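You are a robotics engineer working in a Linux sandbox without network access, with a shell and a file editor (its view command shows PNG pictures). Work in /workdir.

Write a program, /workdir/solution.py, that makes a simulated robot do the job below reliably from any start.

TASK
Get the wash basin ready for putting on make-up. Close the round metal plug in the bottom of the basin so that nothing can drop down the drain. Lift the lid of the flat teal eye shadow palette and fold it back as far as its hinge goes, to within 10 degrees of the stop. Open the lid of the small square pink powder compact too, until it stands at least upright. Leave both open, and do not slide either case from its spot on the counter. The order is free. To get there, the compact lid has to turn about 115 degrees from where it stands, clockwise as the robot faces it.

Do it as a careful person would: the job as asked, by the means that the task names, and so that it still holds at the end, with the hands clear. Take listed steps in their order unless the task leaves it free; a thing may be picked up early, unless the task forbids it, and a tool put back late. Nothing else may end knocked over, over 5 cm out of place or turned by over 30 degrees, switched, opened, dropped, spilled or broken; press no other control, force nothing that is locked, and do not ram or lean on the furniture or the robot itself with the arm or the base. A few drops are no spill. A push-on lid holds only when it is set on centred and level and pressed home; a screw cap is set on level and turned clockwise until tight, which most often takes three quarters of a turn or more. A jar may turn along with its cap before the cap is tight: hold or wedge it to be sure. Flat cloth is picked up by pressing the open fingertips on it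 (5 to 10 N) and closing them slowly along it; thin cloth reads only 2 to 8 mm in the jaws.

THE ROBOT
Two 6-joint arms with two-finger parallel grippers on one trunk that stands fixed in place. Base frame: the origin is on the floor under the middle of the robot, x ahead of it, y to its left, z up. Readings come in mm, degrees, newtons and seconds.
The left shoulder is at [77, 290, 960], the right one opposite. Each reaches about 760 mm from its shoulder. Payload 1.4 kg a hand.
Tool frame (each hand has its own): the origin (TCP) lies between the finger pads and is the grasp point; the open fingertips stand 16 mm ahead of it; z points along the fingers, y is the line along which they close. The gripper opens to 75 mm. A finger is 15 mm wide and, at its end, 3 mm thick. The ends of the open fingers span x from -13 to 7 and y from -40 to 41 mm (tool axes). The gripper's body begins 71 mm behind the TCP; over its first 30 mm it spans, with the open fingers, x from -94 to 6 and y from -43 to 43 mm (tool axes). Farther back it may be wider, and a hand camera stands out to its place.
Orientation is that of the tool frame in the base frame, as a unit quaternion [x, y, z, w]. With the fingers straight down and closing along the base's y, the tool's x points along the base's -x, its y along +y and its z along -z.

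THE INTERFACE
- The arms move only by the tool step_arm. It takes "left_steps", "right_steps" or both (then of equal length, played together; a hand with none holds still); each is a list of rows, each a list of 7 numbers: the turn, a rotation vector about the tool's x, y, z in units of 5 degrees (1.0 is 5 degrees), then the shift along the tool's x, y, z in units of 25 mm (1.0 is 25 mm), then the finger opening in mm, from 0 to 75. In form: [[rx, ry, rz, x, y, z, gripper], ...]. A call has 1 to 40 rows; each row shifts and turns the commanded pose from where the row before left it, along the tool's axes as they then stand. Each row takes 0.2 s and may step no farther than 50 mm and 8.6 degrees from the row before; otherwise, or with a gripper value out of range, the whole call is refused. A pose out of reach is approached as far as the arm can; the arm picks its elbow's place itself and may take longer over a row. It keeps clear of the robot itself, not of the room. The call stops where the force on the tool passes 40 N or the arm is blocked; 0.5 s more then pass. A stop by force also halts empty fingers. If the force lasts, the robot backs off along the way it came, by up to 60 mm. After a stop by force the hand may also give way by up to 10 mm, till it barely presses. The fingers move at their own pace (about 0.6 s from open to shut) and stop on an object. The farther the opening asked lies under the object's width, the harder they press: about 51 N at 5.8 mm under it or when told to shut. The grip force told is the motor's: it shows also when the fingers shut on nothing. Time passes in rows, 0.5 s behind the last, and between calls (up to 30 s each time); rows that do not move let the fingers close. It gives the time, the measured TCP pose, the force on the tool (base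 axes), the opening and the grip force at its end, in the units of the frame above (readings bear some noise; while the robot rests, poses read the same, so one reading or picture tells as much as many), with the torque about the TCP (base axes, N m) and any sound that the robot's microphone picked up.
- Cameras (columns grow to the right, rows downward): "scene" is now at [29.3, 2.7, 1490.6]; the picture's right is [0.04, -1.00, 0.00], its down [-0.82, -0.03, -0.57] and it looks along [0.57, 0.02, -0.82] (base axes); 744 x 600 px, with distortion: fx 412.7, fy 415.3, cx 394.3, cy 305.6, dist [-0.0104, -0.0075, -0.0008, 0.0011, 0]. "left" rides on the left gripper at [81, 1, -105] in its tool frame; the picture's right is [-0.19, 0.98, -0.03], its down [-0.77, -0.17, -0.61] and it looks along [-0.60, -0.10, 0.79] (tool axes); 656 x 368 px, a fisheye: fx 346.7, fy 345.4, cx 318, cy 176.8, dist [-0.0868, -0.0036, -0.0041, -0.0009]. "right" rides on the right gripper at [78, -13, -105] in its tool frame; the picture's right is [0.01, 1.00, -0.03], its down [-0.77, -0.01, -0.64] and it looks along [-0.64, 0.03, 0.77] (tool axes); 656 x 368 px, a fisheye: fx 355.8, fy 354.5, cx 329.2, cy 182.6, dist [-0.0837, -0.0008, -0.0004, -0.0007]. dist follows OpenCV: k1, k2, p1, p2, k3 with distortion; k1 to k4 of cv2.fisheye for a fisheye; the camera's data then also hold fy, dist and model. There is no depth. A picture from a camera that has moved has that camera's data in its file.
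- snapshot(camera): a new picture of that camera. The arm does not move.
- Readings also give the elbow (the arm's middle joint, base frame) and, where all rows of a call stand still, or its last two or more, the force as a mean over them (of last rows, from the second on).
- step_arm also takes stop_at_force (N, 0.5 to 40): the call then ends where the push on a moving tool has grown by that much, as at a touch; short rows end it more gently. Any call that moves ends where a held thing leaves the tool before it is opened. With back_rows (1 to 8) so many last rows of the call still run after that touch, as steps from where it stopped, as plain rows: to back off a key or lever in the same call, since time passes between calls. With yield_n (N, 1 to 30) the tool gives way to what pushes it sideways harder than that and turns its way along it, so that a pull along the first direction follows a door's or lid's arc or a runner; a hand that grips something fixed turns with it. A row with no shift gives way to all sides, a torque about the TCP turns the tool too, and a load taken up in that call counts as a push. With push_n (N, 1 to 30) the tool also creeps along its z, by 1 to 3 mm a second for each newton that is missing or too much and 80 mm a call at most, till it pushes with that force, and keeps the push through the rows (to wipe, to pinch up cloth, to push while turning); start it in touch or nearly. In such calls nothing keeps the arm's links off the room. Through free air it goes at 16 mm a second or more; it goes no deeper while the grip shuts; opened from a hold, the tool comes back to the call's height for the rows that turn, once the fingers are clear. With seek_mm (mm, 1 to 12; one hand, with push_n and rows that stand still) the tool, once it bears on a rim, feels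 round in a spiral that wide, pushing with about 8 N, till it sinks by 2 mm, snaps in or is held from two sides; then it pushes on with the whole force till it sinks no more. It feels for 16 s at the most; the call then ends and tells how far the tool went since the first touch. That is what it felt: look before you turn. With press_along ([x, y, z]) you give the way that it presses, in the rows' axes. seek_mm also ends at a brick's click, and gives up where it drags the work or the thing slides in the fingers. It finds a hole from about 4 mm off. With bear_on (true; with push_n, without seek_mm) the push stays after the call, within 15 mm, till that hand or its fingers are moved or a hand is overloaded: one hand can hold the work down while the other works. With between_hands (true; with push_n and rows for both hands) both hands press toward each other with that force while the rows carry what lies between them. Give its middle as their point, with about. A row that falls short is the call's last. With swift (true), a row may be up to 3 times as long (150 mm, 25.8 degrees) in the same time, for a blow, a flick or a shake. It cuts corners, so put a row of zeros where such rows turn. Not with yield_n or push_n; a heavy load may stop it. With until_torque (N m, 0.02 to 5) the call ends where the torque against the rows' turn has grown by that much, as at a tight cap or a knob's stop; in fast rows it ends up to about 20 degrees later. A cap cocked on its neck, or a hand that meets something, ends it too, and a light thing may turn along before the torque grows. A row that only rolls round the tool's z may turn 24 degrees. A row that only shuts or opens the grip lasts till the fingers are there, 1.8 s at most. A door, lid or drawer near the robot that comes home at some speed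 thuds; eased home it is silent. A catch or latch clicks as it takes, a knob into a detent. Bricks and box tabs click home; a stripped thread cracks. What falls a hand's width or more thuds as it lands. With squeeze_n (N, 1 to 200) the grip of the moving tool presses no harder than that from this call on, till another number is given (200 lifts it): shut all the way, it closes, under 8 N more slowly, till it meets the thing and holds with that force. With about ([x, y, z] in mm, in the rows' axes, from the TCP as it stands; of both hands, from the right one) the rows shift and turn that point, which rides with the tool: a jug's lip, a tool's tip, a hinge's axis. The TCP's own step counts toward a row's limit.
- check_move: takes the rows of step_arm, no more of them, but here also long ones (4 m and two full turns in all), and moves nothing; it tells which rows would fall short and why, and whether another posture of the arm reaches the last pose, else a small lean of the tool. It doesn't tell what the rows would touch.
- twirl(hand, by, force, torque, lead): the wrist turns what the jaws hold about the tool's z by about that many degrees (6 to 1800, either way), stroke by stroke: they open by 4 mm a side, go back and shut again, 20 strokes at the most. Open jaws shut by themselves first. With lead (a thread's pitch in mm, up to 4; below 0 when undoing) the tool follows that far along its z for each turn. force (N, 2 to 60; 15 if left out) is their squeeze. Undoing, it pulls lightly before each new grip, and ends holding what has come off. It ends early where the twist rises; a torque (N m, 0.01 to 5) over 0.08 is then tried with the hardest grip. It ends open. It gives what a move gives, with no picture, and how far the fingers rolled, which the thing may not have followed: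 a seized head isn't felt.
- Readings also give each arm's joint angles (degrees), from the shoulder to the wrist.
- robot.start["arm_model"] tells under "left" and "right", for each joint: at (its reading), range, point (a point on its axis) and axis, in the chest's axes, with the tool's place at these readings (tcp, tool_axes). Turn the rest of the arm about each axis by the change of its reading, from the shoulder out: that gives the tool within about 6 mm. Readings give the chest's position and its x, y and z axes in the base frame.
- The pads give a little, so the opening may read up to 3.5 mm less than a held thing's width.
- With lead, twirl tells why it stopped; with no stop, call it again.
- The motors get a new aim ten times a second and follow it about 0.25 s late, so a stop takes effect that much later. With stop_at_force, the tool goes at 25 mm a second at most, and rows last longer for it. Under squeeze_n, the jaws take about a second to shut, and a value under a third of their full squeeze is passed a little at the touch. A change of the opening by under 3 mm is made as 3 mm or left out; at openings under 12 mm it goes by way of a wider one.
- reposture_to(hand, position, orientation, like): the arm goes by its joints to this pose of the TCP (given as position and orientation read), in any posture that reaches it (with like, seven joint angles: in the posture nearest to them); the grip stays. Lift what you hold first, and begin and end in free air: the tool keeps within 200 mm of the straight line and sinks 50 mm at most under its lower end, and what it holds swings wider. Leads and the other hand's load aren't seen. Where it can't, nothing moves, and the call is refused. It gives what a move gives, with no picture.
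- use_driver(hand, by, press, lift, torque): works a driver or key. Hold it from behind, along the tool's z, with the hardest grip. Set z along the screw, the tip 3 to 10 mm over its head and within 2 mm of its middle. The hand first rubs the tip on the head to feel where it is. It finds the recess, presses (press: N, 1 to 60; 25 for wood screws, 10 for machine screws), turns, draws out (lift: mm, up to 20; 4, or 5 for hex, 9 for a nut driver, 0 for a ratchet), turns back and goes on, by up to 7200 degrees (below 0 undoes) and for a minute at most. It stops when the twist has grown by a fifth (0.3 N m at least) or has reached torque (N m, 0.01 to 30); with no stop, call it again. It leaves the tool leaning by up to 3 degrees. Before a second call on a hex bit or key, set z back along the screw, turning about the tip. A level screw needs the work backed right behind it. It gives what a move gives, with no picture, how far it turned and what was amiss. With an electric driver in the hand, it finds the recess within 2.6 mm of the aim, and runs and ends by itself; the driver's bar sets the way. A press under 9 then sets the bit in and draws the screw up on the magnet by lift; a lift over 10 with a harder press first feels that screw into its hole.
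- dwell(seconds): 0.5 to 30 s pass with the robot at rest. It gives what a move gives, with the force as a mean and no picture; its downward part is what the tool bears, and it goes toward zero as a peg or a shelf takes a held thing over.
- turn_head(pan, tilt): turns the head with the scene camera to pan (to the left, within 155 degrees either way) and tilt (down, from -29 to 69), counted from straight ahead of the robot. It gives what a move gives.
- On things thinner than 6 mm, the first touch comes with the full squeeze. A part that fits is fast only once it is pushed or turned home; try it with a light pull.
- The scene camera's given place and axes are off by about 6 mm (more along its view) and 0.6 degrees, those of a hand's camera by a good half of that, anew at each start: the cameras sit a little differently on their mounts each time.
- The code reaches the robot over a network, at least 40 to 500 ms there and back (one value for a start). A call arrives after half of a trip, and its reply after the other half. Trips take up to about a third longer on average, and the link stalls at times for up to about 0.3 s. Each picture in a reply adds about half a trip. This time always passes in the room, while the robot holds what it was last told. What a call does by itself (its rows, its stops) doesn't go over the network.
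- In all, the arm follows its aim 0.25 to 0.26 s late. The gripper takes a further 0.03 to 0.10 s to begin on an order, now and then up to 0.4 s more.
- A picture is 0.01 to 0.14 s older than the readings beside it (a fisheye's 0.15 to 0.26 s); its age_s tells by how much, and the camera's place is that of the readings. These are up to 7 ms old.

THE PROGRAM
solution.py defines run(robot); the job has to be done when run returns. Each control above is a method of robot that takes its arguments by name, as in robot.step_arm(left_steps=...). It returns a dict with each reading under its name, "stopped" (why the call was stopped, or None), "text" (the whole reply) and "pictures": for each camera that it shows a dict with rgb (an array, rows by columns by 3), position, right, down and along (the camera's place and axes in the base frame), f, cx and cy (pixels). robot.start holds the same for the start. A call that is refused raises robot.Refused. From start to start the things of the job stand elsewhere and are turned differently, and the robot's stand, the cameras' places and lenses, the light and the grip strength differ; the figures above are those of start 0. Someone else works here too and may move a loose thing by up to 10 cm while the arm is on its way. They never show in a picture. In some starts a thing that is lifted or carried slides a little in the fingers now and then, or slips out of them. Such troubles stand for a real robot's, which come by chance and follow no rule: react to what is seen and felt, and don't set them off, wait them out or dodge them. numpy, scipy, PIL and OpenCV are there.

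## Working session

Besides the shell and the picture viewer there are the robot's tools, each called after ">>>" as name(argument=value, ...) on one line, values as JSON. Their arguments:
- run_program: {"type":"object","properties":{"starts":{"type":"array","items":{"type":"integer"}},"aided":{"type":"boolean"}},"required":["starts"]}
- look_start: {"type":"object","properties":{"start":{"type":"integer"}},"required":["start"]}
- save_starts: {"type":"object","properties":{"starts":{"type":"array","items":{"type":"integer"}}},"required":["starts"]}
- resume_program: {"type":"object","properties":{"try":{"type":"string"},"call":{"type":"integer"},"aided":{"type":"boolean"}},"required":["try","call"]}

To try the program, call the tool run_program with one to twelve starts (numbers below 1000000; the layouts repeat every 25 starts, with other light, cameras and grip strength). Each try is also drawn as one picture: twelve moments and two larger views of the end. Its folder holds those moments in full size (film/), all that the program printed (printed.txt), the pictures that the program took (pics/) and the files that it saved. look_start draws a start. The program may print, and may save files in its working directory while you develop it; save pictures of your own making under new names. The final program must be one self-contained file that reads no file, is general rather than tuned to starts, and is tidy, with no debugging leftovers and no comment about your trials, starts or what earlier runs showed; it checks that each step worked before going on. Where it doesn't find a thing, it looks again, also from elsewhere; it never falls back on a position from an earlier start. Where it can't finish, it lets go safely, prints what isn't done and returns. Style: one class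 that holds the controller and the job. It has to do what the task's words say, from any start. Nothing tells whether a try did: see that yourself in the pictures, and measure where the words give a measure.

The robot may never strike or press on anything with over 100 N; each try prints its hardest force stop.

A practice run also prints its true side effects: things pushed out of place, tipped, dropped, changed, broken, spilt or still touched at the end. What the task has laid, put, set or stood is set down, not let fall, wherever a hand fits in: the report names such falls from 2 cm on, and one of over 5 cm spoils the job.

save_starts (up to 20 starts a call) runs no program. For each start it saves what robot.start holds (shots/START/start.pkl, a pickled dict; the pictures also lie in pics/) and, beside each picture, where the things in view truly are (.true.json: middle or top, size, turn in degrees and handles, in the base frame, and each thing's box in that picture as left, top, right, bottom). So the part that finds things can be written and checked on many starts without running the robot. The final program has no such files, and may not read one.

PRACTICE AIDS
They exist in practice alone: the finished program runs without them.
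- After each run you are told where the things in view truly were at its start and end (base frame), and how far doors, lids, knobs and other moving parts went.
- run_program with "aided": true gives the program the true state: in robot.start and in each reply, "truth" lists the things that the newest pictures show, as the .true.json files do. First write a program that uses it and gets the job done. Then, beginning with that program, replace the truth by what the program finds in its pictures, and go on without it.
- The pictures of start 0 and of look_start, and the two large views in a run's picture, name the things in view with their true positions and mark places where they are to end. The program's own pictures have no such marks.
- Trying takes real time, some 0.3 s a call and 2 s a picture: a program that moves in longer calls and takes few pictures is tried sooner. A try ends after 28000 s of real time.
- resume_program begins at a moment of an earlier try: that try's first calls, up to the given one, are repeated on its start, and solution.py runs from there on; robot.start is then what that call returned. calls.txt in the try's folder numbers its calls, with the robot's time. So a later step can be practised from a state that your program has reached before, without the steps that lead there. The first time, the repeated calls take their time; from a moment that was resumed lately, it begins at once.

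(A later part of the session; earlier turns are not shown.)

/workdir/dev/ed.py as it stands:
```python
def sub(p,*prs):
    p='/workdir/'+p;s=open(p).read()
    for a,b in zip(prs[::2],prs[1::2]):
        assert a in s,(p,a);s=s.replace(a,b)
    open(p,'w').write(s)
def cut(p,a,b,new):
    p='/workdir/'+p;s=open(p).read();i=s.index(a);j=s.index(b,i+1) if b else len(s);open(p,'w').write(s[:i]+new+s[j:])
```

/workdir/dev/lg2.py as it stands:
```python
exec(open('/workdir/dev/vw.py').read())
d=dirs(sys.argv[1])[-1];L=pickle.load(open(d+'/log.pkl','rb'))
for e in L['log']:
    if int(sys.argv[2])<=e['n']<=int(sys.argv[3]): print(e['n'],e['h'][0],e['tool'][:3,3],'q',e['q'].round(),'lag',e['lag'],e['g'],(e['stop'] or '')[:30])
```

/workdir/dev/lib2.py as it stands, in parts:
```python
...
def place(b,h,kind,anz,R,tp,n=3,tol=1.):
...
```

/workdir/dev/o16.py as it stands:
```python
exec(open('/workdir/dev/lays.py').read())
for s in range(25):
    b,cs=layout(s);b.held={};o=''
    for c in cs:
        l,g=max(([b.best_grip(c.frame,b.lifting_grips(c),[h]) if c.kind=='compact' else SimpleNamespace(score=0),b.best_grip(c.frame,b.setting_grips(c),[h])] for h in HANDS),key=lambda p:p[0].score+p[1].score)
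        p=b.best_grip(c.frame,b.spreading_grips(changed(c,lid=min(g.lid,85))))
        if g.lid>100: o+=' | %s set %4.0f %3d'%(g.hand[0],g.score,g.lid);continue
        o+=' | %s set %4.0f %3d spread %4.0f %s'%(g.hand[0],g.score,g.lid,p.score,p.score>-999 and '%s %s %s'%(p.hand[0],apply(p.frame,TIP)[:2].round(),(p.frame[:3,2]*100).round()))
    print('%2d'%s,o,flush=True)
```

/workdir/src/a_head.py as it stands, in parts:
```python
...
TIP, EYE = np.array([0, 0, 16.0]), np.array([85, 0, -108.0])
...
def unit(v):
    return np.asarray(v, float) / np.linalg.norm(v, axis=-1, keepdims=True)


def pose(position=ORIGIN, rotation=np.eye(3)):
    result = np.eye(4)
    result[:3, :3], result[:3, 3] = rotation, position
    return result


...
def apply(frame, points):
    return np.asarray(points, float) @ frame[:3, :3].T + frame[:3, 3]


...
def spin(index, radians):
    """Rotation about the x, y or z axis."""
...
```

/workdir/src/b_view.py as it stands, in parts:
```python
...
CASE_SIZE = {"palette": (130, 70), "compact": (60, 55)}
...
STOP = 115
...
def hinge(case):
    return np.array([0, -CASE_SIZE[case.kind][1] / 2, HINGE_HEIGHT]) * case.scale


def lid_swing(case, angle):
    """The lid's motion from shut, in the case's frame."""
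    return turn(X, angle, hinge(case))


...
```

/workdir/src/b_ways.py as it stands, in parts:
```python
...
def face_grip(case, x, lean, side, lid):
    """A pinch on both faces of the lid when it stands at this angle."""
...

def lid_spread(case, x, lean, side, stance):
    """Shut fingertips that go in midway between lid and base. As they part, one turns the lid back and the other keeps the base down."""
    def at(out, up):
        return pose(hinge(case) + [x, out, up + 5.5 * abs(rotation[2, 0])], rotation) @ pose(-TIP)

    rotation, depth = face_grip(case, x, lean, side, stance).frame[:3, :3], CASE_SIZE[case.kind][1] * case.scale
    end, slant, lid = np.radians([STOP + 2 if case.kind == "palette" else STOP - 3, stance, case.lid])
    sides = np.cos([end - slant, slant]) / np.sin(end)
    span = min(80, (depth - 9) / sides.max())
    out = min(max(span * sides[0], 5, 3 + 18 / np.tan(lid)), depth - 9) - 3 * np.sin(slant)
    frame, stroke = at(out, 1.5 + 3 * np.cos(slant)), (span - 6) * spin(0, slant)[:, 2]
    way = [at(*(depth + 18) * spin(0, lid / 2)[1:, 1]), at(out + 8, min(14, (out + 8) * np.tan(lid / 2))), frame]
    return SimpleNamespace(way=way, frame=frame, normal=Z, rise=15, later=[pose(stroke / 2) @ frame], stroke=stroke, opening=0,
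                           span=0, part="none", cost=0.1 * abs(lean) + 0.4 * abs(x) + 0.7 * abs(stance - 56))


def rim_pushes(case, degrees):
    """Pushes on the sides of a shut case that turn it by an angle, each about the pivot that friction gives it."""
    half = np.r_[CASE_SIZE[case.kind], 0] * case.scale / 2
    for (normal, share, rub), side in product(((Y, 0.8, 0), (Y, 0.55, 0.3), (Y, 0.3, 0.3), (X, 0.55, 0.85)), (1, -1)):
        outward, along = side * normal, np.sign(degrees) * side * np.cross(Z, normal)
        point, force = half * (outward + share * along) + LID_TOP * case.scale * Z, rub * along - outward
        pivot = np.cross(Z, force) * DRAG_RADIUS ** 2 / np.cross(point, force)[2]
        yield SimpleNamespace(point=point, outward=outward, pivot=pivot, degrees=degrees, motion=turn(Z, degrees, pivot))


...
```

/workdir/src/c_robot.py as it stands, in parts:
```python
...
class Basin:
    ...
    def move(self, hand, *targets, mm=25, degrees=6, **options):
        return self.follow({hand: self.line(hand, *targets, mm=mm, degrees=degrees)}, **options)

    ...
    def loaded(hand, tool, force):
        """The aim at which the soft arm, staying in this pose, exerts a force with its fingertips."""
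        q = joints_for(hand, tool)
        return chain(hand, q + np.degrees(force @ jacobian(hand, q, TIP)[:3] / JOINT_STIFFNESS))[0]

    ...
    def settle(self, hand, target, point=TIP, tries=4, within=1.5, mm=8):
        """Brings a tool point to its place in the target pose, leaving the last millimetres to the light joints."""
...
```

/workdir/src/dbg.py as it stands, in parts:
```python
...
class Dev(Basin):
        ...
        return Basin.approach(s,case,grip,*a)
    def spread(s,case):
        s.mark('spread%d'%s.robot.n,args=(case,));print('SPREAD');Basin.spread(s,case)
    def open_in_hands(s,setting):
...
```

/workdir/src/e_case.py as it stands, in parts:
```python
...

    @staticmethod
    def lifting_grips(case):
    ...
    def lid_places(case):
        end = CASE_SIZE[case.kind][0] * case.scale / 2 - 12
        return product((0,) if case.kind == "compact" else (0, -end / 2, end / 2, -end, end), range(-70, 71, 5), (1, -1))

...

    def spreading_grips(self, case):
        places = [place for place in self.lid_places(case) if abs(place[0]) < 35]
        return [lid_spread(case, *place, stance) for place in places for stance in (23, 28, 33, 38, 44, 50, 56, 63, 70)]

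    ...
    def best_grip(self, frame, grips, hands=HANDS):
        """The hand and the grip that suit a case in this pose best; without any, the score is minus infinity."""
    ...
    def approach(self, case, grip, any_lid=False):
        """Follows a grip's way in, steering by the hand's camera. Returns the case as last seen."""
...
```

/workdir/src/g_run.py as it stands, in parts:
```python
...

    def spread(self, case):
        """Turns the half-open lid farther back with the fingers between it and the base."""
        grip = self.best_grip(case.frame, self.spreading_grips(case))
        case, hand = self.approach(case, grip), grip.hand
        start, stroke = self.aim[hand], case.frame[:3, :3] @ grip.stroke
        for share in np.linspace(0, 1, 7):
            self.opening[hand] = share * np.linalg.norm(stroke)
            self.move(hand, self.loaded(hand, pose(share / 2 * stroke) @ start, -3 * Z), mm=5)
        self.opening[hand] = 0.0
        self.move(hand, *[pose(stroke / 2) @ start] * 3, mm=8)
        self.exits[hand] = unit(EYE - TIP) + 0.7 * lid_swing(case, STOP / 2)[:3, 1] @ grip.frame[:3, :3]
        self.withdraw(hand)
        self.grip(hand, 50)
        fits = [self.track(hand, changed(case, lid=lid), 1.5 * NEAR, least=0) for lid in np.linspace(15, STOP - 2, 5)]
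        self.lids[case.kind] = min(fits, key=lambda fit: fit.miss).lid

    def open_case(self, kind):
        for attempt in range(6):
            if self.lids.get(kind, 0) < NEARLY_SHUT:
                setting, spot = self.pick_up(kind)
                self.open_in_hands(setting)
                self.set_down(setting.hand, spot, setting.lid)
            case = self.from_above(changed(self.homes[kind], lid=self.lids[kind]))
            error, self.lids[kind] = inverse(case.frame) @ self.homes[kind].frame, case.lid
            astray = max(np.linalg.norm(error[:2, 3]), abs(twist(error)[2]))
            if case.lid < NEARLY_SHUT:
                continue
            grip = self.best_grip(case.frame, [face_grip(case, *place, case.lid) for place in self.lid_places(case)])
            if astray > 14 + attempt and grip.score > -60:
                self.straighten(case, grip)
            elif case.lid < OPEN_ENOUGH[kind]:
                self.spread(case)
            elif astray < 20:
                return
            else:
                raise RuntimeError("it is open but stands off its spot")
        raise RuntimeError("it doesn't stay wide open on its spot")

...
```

>>> resume_program(try="079_start5", call=295, aided=true)

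```text
start 5: the program ran to its end; ended at 900 s after 154 calls; force stops 0; side effects: palette was pushed out of place; picture: runs/081_start5/film.png
truly, at the start (base frame, mm): basin stopper middle [613.0, -42.0, 701.0], slid to 14.0 (shut 0.0, open 14.0); compact lid middle [751.0, 192.0, 816.0], turned to -0.0 degrees (shut 0.0, open 115.0); compact lid middle [317.0, -76.0, 814.0], turned to -0.0 degrees (shut 0.0, open 115.0); powder compact middle [318.0, -75.0, 805.0], turned -54.0 degrees; tip-out tray middle [492.0, 125.0, 666.0], turned to -0.0 degrees (shut 0.0, open 40.0); soap pump middle [585.0, -295.0, 973.0], slid to -0.0 (shut 0.0, open 12.0); soap bottle middle [579.0, -300.0, 876.0], turned -169.0 degrees; bath soap box middle [588.0, -319.0, 1056.0], turned -133.0 degrees; small rubber duck middle [626.0, -263.0, 1059.0], turned -163.0 degrees
truly, at the end (base frame, mm): basin stopper middle [613.0, -42.0, 701.0], slid to 14.0 (shut 0.0, open 14.0); compact lid middle [835.0, 167.0, 845.0], turned to 101.2 degrees (shut 0.0, open 115.0); compact lid middle [317.0, -76.0, 814.0], turned to -0.0 degrees (shut 0.0, open 115.0); bathroom light switch middle [640.0, 385.0, 1204.0], turned to 50.0 degrees (shut 0.0, open 50.0); fan switch middle [678.0, 349.0, 1194.0], turned to -0.0 degrees (shut 0.0, open 50.0); toothbrush middle [673.0, -258.0, 1131.0], turned -43.0 degrees; bath soap box middle [588.0, -319.0, 1056.0], turned -133.0 degrees; small rubber duck middle [626.0, -263.0, 1059.0], turned -163.0 degrees; right mirror door middle [549.0, -297.0, 1729.0], slid to 0.0 (shut 0.0, open 225.0)
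truly, parts that move: basin stopper slides from 0 (shut) to 14 (open) mm: 14 at the start, 14 to 14 on the way, 14 at the end; compact lid turns from 0 (shut) to 115 (open) degrees: -0 at the start, -0 to -0 on the way, -0 at the end; compact lid turns from 0 (shut) to 115 (open) degrees: -0 at the start, -0 to -0 on the way, -0 at the end; tip-out tray turns from 0 (shut) to 40 (open) degrees: -0 at the start, -0 to -0 on the way, -0 at the end; soap pump slides from 0 (shut) to 12 (open) mm: -0 at the start, -0 to -0 on the way, -0 at the end; bathroom light switch turns from 0 (shut) to 50 (open) degrees: 50 at the start, 50 to 50 on the way, 50 at the end; fan switch turns from 0 (shut) to 50 (open) degrees: -0 at the start, -0 to -0 on the way, -0 at the end; hot basin tap turns from 0 (shut) to 120 (open) degrees: 0 at the start, 0 to 0 on the way, 0 at the end
```

```bash
cd /workdir; dev/tr 081 all | grep -v MARK | cut -c1-100 | head -62; python dev/lg2.py 081_start5 18 32 | cut -c1-130
```

```text
== runs/081_start5 449 899.6 s step_arm
1 s sup 0.78 k1.030 L47 [0.5 5.1 0. ] y [ 0 57  0] False 46.5
SEEN palette lid 47 [ 5. -1.] 0.0 true 46 off [0. 0. 0.] yaw 0
SPREAD
  WAY [  0.  -17.9  16.6] [ 17.4 -82.6 -53.6] [  0.  -33.3  51.2] score -56
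3 l sup 0.66 k1.030 L48 [-81.7  81.9  70.6] y [  0 -33  47] 74.9 46.5
6 l sup 0.60 k1.030 L47 [-60.6  66.8  66.9] y [  0 -30  49] 0.0 46.5
9 l sup 0.65 k1.030 L46 [-26.9  58.5  52.3] y [  0 -31  48] 0.0 46.5
13 l sup 0.63 k1.030 L46 [-2.6 46.3 47.1] y [  0 -31  48] 0.0 46.5
17 l sup 0.37 k1.030 L47 [  0.6 -12.3  22.9] y [  0 -32  48] 0.0 46.5
21 l sup 0.40 k1.030 L48 [  0.9 -12.2  20.7] y [  0 -29  49] 0.0 46.5
25 l sup 0.38 k1.030 L48 [  0.6 -12.6  21.8] y [  0 -28  50] 0.0 46.5
36 l sup 0.36 k1.030 L27 [-16.7  28.7  73.3] y [ -5 -23  52] 50.2 95.5
37 l sup 0.38 k1.030 L32 [-21.4  26.7  81.1] y [ -5 -29  49] 50.2 95.5
38 l sup 0.51 k1.030 L69 [-6.4 13.5 65.6] y [ -4 -31  48] 50.2 95.5
39 l sup 0.72 k1.030 L96 [-14.9  23.3  72.6] y [ -4 -27  51] 50.2 95.5
40 l sup 0.57 k1.030 L107 [-17.1  22.1  70.6] y [ -4 -26  51] 50.2 95.5
42 s sup 0.72 k1.030 L95 [8.6 5.  0. ] y [ 7 57  0] False 95.5
SEEN palette lid 95 [ 5. -9.] 7.0 true 96 off [-0. -8.  0.] yaw 7
SPREAD
  WAY [  0.  -32.5  16.4] [  8.7 -88.  -46.8] [  0.  -27.1  50.9] score -100
44 l sup 0.56 k1.030 L97 [-70.3  55.9  92. ] y [ -1 -28  50] 74.9 95.5
47 l sup 0.63 k1.030 L97 [-52.1  49.1  95.1] y [  0 -26  51] 0.0 95.5
49 l sup 0.65 k1.030 L96 [-20.3  36.4  86.3] y [  0 -27  51] 0.0 95.5
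53 l sup 0.70 k1.030 L96 [-1.8 23.7 78.3] y [  0 -27  51] 0.0 95.5
57 l sup 0.57 k1.030 L97 [  1.7 -26.6  24.9] y [  0 -26  51] 0.0 95.5
59 l sup 0.49 k1.030 L96 [  1.  -30.3  15.8] y [  1 -29  49] 0.0 95.5
70 l sup 0.58 k1.030 L24 [-8.7 15.5 69. ] y [ -7 -25  51] 49.8 103.4
71 l sup 0.61 k1.030 L35 [-15.8  19.5  83.9] y [ -7 -32  47] 49.8 103.4
72 l sup 0.55 k1.030 L66 [-4.3  3.5 60. ] y [ -7 -31  48] 49.8 103.4
73 l sup 0.65 k1.030 L103 [-6.3 14.8 71.2] y [ -7 -28  50] 49.8 103.4
74 l sup 0.64 k1.030 L104 [-6.2 14.7 71.3] y [ -7 -28  50] 49.8 103.4
76 s sup 0.80 k1.030 L102 [25.9  7.9  0. ] y [21 53  0] False 103.4
SEEN palette lid 102 [ 14. -23.] 21.0 true 103 off [  8. -22.   0.] yaw 21
SPREAD
  WAY [ 27.5 -32.5  16.4] [ -8.7 -88.  -46.8] [  0.  -27.1  50.9] score -107
78 l sup 0.55 k1.030 L104 [-44.1  52.8  96.4] y [  0 -26  51] 74.6 103.4
80 l sup 0.60 k1.030 L104 [-26.9  45.9  94.4] y [  0 -27  50] 0.0 103.4
82 l sup 0.56 k1.030 L105 [ 3.4 33.6 90.5] y [  0 -27  50] 0.0 103.4
86 l sup 0.68 k1.030 L104 [27.5 20.5 85.3] y [  0 -26  51] 0.0 103.4
90 l sup 0.79 k1.030 L102 [ 28.9 -25.3  26.6] y [  0 -26  51] 0.0 103.4
92 l sup 0.66 k1.030 L102 [ 27.5 -32.8  15.8] y [  0 -27  50] 0.0 103.4
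103 l sup 0.59 k1.030 L25 [23.8 18.5 66.5] y [ -1 -26  51] 49.8 97.4
104 l sup 0.55 k1.030 L34 [12.2 23.  77. ] y [ -1 -29  49] 49.8 97.4
105 l sup 0.49 k1.030 L69 [29.   7.  58.2] y [ -1 -31  48] 49.8 97.4
106 l sup 0.65 k1.030 L97 [22.  16.8 67.7] y [ -1 -28  50] 49.8 97.4
107 l sup 0.51 k1.030 L110 [16.  15.6 65.3] y [ -1 -28  50] 49.8 97.4
109 s sup 0.73 k1.030 L97 [37.2 21.   0. ] y [20 54  0] False 97.4
SEEN palette lid 97 [ 29. -32.] 21.0 true 97 off [ 23. -30.   0.] yaw 21
SPREAD
  WAY [ 27.5 -32.2  16.5] [  8.7 -91.7 -38.9] [  0.  -21.5  50.7] score -177
111 l sup 0.53 k1.030 L99 [-71.4  61.   94.1] y [ -1 -23  53] 74.6 97.4
114 l sup 0.67 k1.030 L98 [-50.4  55.8  88.2] y [  0 -22  53] 0.0 97.4
117 l sup 0.61 k1.030 L98 [-4.7 37.1 88.6] y [  0 -22  53] 0.0 97.4
121 l sup 0.70 k1.030 L98 [27.8 25.3 80. ] y [  0 -23  53] 0.0 97.4
125 l sup 0.71 k1.030 L97 [ 28.6 -24.3  26.3] y [  0 -22  53] 0.0 97.4
129 l sup 0.67 k1.030 L97 [ 28.7 -32.2  18. ] y [  0 -23  53] 0.0 97.4
140 l sup 0.53 k1.030 L24 [18.6 17.1 62.4] y [ -4 -21  53] 49.5 101.2
141 l sup 0.31 k1.030 L42 [15.3 15.6 64.2] y [ -4 -25  52] 49.5 101.2
142 l sup 0.33 k1.030 L68 [13.   9.5 55.5] y [ -4 -21  53] 49.5 101.2
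143 l sup 0.58 k1.030 L100 [20.7 13.7 60.7] y [ -4 -23  52] 49.5 101.2
144 l sup 0.62 k1.030 L102 [19.8 13.6 60.8] y [ -4 -23  52] 49.5 101.2
18 l [759.  189.1 831.8] q [ 8. 68. 58. -6. 99. 90.] lag [-0.2 -0.9  1.9 -1.7  0.4 -0.2] 0.0 
19 l [758.5 189.4 829. ] q [  8.  68.  60.  -9. 100.  90.] lag [-0.3 -0.9  1.6 -1.2  0.2 -0.2] 0.0 
20 l [758.8 189.4 829.1] q [  8.  68.  61. -11.  99.  90.] lag [-0.2 -0.9  1.7 -1.3  0.2 -0.2] 0.0 
22 l [758.1 189.4 827.9] q [  8.  68.  62. -12. 100.  90.] lag [-0.3 -0.9  1.8 -1.7  0.3 -0.2] 0.0 
23 l [757.1 189.9 825.5] q [  8.  68.  63. -13. 100.  90.] lag [-0.2 -0.9  1.6 -1.8  0.4 -0.2] 0.0 
24 l [759.3 189.7 829.7] q [  8.  68.  63. -14. 100.  90.] lag [-0.2 -0.8  1.4 -0.9  0.4 -0.2] 0.0 
26 l [754.9 190.4 820.9] q [  8.  68.  64. -14. 100.  90.] lag [-0.2  0.6  1.5  2.9  0.5 -0.6] 0.0 
27 l [758.  189.9 825.9] q [  8.  68.  63. -13. 100.  90.] lag [-0.2  0.6  1.3  3.3  0.5 -0.9] 9.9 
28 l [760.1 189.4 830.8] q [  8.  68.  62. -12. 100.  90.] lag [-0.2  0.8  0.9  3.7  0.4 -0.8] 20.5 
29 l [762.4 188.9 835.2] q [  8.  69.  60. -10. 100.  90.] lag [-0.2  0.8  1.6  2.3  0.5 -0.9] 30.4 
30 l [764.7 188.9 839.6] q [  8.  69.  59. -10. 100.  90.] lag [-0.2  1.   0.8  3.5  0.5 -0.9] 40.3 
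31 l [767.1 187.  844.2] q [ 8. 69. 57. -8. 99. 90.] lag [-0.3  1.   0.9  3.2  0.6 -1.1] 51.2 
32 l [769.3 185.8 848.7] q [ 8. 69. 55. -6. 99. 90.] lag [-0.2  1.   1.2  2.6  1.1 -1.2] 61.1 
```

```bash
cd /workdir; python - <<'P'
import sys; sys.path.insert(0,'dev')
from ed import *
cut('src/b_ways.py','def lid_spread','def rim_pushes','''def in_gap(case, place, stance, radius, angle):
    """The tool with its fingers at an angle to the base and their tips between base and lid, as counted from the hinge."""
    rotation = face_grip(case, *place, stance).frame[:3, :3]
    return pose(apply(lid_swing(case, angle), hinge(case) + [place[0], radius, 0]), rotation) @ pose(-TIP)


def lid_spread(case, place, stance):
    """Shut fingertips that come down on the base. As they part, one turns the lid back and the other keeps the base down."""
    depth = CASE_SIZE[case.kind][1] * case.scale
    end, slant = np.radians([STOP + 2 if case.kind == "palette" else STOP - 3, stance])
    sides = np.cos([end - slant, slant]) / np.sin(end)
    span = min(80, (depth - 9) / sides.max())
    out, apart = span * sides[0], spin(0, slant)[:, 2]
    way = [in_gap(case, place, stance, *at) for at in ((depth + 18, case.lid / 2), (out + 12, min(25, case.lid / 2)), (out, 0))]
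    frame = way[2] = pose(3 * apart + (1.5 + 5.5 * abs(way[2][2, 0])) * Z) @ way[2]
    return SimpleNamespace(way=way, frame=frame, later=[pose((span - 6) / 2 * apart) @ frame], stroke=(span - 6) * apart,
                           normal=Z, rise=15, opening=0, span=0, part="none",
                           cost=0.4 * abs(place[0]) + 0.1 * abs(place[1]) + 0.7 * abs(stance - 56))


def lid_push(case, place, stance):
    """Shut fingertips that push the lid back near its edge, while its own weight keeps the base down."""
    lever = CASE_SIZE[case.kind][1] * case.scale - 14
    frame, *later = (in_gap(case, place, stance + (STOP - angle) / 4, lever, angle) for angle in np.linspace(case.lid - 13, STOP + 2, 7))
    return SimpleNamespace(way=[in_gap(case, place, stance + (STOP + 13 - case.lid) / 4, lever + 32, case.lid / 2), frame],
                           frame=frame, later=later, stroke=None, normal=Z, rise=15, opening=0, span=0, part="none",
                           cost=0.8 * abs(place[0]) + 0.1 * abs(place[1]) + 0.2 * stance + 12)


''')
cut('src/e_case.py','    def spreading_grips','    @staticmethod','''    def folding_grips(self, case):
        places = [place for place in self.lid_places(case) if abs(place[0]) < 35]
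        pushes = product(places, (6, 12, 18, 26, 34)) if case.kind == "palette" else ()
        return [lid_spread(case, *way) for way in product(places, (44, 50, 56, 63, 70))] + [lid_push(case, *way) for way in pushes]

''')
cut('src/g_run.py','''    def spread(self''','''        self.exits[hand] = unit(EYE - TIP) + 0.7''','''    def spread(self, hand, stroke):
        """Parts the fingers and shuts them again; the lower tip presses down where it is while the upper one makes the stroke."""
        start = self.aim[hand]
        for share in np.linspace(0, 1, 7):
            self.opening[hand] = share * np.linalg.norm(stroke)
            self.move(hand, self.loaded(hand, pose(share / 2 * stroke) @ start, -2 * Z), mm=5)
        self.opening[hand] = 0.0
        self.move(hand, *[pose(stroke / 2) @ start] * 3, mm=8)

    def fold_back(self, case):
        """Turns the half-open lid farther back, with the fingers between it and the base."""
        grip = self.best_grip(case.frame, self.folding_grips(case))
        case, hand = self.approach(case, grip), grip.hand
        if grip.stroke is None:
            for tool in grip.later:
                self.settle(hand, case.frame @ tool, tries=2, within=2, mm=4)
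        else:
            self.spread(hand, case.frame[:3, :3] @ grip.stroke)
''')
sub('src/g_run.py','self.spread(case)','self.fold_back(case)')
sub('src/dbg.py','def spread(s,case):','def fold_back(s,case):','Basin.spread(s,case)','Basin.fold_back(s,case)')
sub('dev/o16.py','spreading_grips','folding_grips','for s in range(25):','for s in map(int,sys.argv[1:]) if sys.argv[1:] else range(25):')
P
python dev/o16.py 3 5 13 20 23; src/mk j10 079_start5 spread296
```

```text
 3  | l set  -22  45 spread    7 l [ 0. 13.] [ 42. -71. -57.] | r set   14 103
 5  | l set  -40  45 spread    8 l [ 0. 13.] [ 26. -81. -52.] | l set   24 119
13  | l set   24 119 | r set   -5  88 spread   24 l [ 0. 16.] [-26. -54. -80.]
20  | l set   21 119 | l set  -14  53 spread   24 l [ 0. 14.] [  9. -56. -83.]
23  | l set  -14  53 spread   20 l [ 0. -5.] [ 17. -63. -75.] | r set   -3 103
/workdir/runs/079_start5 call ['295']
undefined: set() unused: {'time', 'FROM'}
```

>>> resume_program(try="079_start5", call=295, aided=true)

```text
start 5: the program ran to its end; ended at 1006 s after 203 calls; force stops 0; side effects: palette was pushed out of place; picture: runs/082_start5/film.png
truly, at the start (base frame, mm): basin stopper middle [613.0, -42.0, 701.0], slid to 14.0 (shut 0.0, open 14.0); compact lid middle [751.0, 192.0, 816.0], turned to -0.0 degrees (shut 0.0, open 115.0); compact lid middle [317.0, -76.0, 814.0], turned to -0.0 degrees (shut 0.0, open 115.0); powder compact middle [318.0, -75.0, 805.0], turned -54.0 degrees; tip-out tray middle [492.0, 125.0, 666.0], turned to -0.0 degrees (shut 0.0, open 40.0); soap pump middle [585.0, -295.0, 973.0], slid to -0.0 (shut 0.0, open 12.0); soap bottle middle [579.0, -300.0, 876.0], turned -169.0 degrees; bath soap box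 middle [588.0, -319.0, 1056.0], turned -133.0 degrees; small rubber duck middle [626.0, -263.0, 1059.0], turned -163.0 degrees
truly, at the end (base frame, mm): basin stopper middle [613.0, -42.0, 701.0], slid to 14.0 (shut 0.0, open 14.0); compact lid middle [836.0, 170.0, 841.0], turned to 115.0 degrees (shut 0.0, open 115.0); compact lid middle [317.0, -76.0, 814.0], turned to -0.0 degrees (shut 0.0, open 115.0); bathroom light switch middle [640.0, 385.0, 1204.0], turned to 50.0 degrees (shut 0.0, open 50.0); fan switch middle [678.0, 349.0, 1194.0], turned to -0.0 degrees (shut 0.0, open 50.0); toothbrush middle [673.0, -258.0, 1131.0], turned -43.0 degrees; bath soap box middle [588.0, -319.0, 1056.0], turned -133.0 degrees; small rubber duck middle [626.0, -263.0, 1059.0], turned -163.0 degrees; right mirror door middle [549.0, -297.0, 1729.0], slid to 0.0 (shut 0.0, open 225.0)
truly, parts that move: basin stopper slides from 0 (shut) to 14 (open) mm: 14 at the start, 14 to 14 on the way, 14 at the end; compact lid turns from 0 (shut) to 115 (open) degrees: -0 at the start, -0 to -0 on the way, -0 at the end; compact lid turns from 0 (shut) to 115 (open) degrees: -0 at the start, -0 to -0 on the way, -0 at the end; tip-out tray turns from 0 (shut) to 40 (open) degrees: -0 at the start, -0 to -0 on the way, -0 at the end; soap pump slides from 0 (shut) to 12 (open) mm: -0 at the start, -0 to -0 on the way, -0 at the end; compact lid turns from 0 (shut) to 115 (open) degrees: 46.5 at the start, 46.5 to 79.8 on the way, 79.8 at the end; bathroom light switch turns from 0 (shut) to 50 (open) degrees: 50 at the start, 50 to 50 on the way, 50 at the end; fan switch turns from 0 (shut) to 50 (open) degrees: -0 at the start, -0 to -0 on the way, -0 at the end
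```

```bash
cd /workdir; dev/tr 082 | cut -c1-140;  dev/tr 082 all | sed -n '6,18p' | cut -c1-100; python dev/lg2.py 082_start5 14 32 | cut -c1-130
```

```text
== runs/082_start5 498 1005.9 s step_arm
SEEN palette lid 47 [ 5. -1.] 0.0 true 46 off [0. 0. 0.] yaw 0
SPREAD
  WAY [ 0.  12.1 44.6] [ 25.9 -81.7 -51.5] None score -0
SEEN palette lid 105 [ 20. -32.] 28.0 true 108 off [ 15. -30.   0.] yaw 28
SPREAD
  WAY [ 27.5 -38.4  70.1] [  0.  -95.3 -30.4] None score -25
SEEN palette lid 106 [ 33. -41.] 35.0 true 110 off [ 28. -39.  -1.] yaw 35
SPREAD
  WAY [ 27.5 -39.6  70.1] [-25.9 -94.7 -19.1] None score -40
SEEN palette lid 35 [ 44. -53.] 47.0 true 115 off [ 42. -54.  -1.] yaw 48
Trying again: palette, as the left camera has lost the palette.
SEEN palette lid 33 [ 41. -55.] 46.0 true 115 off [ 38. -54.  -1.] yaw 47
Trying again: palette, as a pose is out of reach.
SEEN palette lid 29 [ 41. -56.] 45.0 true 115 off [ 37. -54.  -1.] yaw 46
Not done: palette, as a pose is out of reach.
SPREAD
  WAY [ 0.  12.1 44.6] [ 25.9 -81.7 -51.5] None score -0
3 l sup 0.68 k1.030 L47 [-83.2  75.1  62.3] y [  0 -32  48] 74.9 46.5
6 l sup 0.62 k1.030 L47 [-65.4  63.9  64.5] y [  0 -30  49] 0.0 46.5
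8 l sup 0.65 k1.030 L46 [-27.1  54.5  52.3] y [  0 -30  49] 0.0 46.5
12 l sup 0.63 k1.030 L46 [-2.9 45.5 48.7] y [  0 -30  49] 0.0 46.5
16 l sup 0.47 k1.030 L46 [ 1.4  9.5 47.3] y [  0 -30  49] 0.0 46.5
20 l sup 0.47 k1.030 L46 [ 1.6 13.1 40.9] y [  0 -31  48] 0.0 46.5
34 l sup 0.23 k1.030 L18 [-25.4   8.4  72.6] y [ -9 -11  55] 49.8 107.9
35 l sup 0.06 k1.030 L37 [-32.6   5.4  79. ] y [ -2 -15  55] 49.8 107.9
36 l sup 0.28 k1.030 L67 [-11.4  17.2  72.6] y [-2 -9 56] 49.8 107.9
37 l sup 0.24 k1.030 L88 [-21.2  13.3  78.1] y [ -1 -12  56] 49.8 107.9
38 l sup 0.22 k1.030 L111 [-24.    6.2  73.4] y [ -2 -13  56] 49.8 107.9
14 l [736.5 192.1 856.4] q [  9.  60.  70.  -8. 106.  91.] lag [-0.2 -0.8  1.1 -0.3  0.1 -0.5] 0.0 
15 l [736.3 191.6 856. ] q [ 10.  60.  70.  -8. 106.  91.] lag [-0.3 -0.8  1.3 -0.4 -0.1 -0.5] 0.0 
17 l [735.6 191.5 854.6] q [ 10.  60.  70.  -8. 106.  91.] lag [-0.3 -0.8  1.4 -0.1 -0.1 -0.5] 0.0 
18 l [733.6 192.  850.7] q [ 10.  60.  70.  -7. 106.  91.] lag [-0.3 -0.8  0.8  0.2 -0.2 -0.5] 0.0 
19 l [733.2 191.9 850.1] q [ 10.  60.  70.  -7. 106.  91.] lag [-0.3 -0.8  0.5  0.4 -0.3 -0.5] 0.0 
21 l [740.  189.4 862.3] q [ 10.  60.  70. -10. 106.  91.] lag [-0.3 -0.8  0.7 -0.9 -0.2 -0.4] 0.0 
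22 l [740.6 189.6 863.3] q [  9.  60.  70. -10. 106.  91.] lag [-0.2 -0.8  0.9 -1.4 -0.1 -0.4] 0.0 
23 l [752.  187.3 867.8] q [ 10.  62.  68. -14. 106.  91.] lag [-0.3 -0.8  0.5 -1.2 -0.1 -0.5] 0.0 
24 l [753.6 187.5 870.8] q [ 10.  62.  68. -15. 106.  91.] lag [-0.3 -0.8  0.5 -1.1  0.  -0.4] 0.0 
25 l [766.8 186.  877.3] q [  9.  65.  64. -17. 106.  91.] lag [-0.2 -0.8  0.8 -1.   0.2 -0.5] 0.0 
26 l [766.8 185.9 877.3] q [  9.  65.  64. -17. 106.  91.] lag [-0.2 -0.8  0.9 -0.9  0.2 -0.5] 0.0 
27 l [778.4 183.9 876. ] q [  9.  68.  60. -20. 106.  91.] lag [-0.2 -0.6  0.5 -1.2  0.3 -0.5] 0.0 
28 l [793.5 181.5 875.7] q [  9.  73.  54. -22. 106.  91.] lag [-0.3 -0.7  0.9 -1.1  0.3 -0.4] 0.0 
29 l [793.5 181.6 875.6] q [  9.  73.  54. -22. 106.  91.] lag [-0.3 -0.7  1.  -1.1  0.4 -0.4] 0.0 
30 l [806.7 179.4 871.8] q [ 10.  79.  45. -24. 106.  91.] lag [-0.3 -0.8  1.4 -1.1  0.5 -0.4] 0.0 
31 l [806.8 179.6 871.6] q [ 10.  79.  45. -24. 106.  91.] lag [-0.3 -0.8  1.7 -1.1  0.7 -0.4] 0.0 
32 l [747.8 156.1 881.2] q [ 13.  63.  75. -36. 110.  91.] lag [ 0.1 -1.9  1.6 -1.   0.6 -0.1] 0.0 
```

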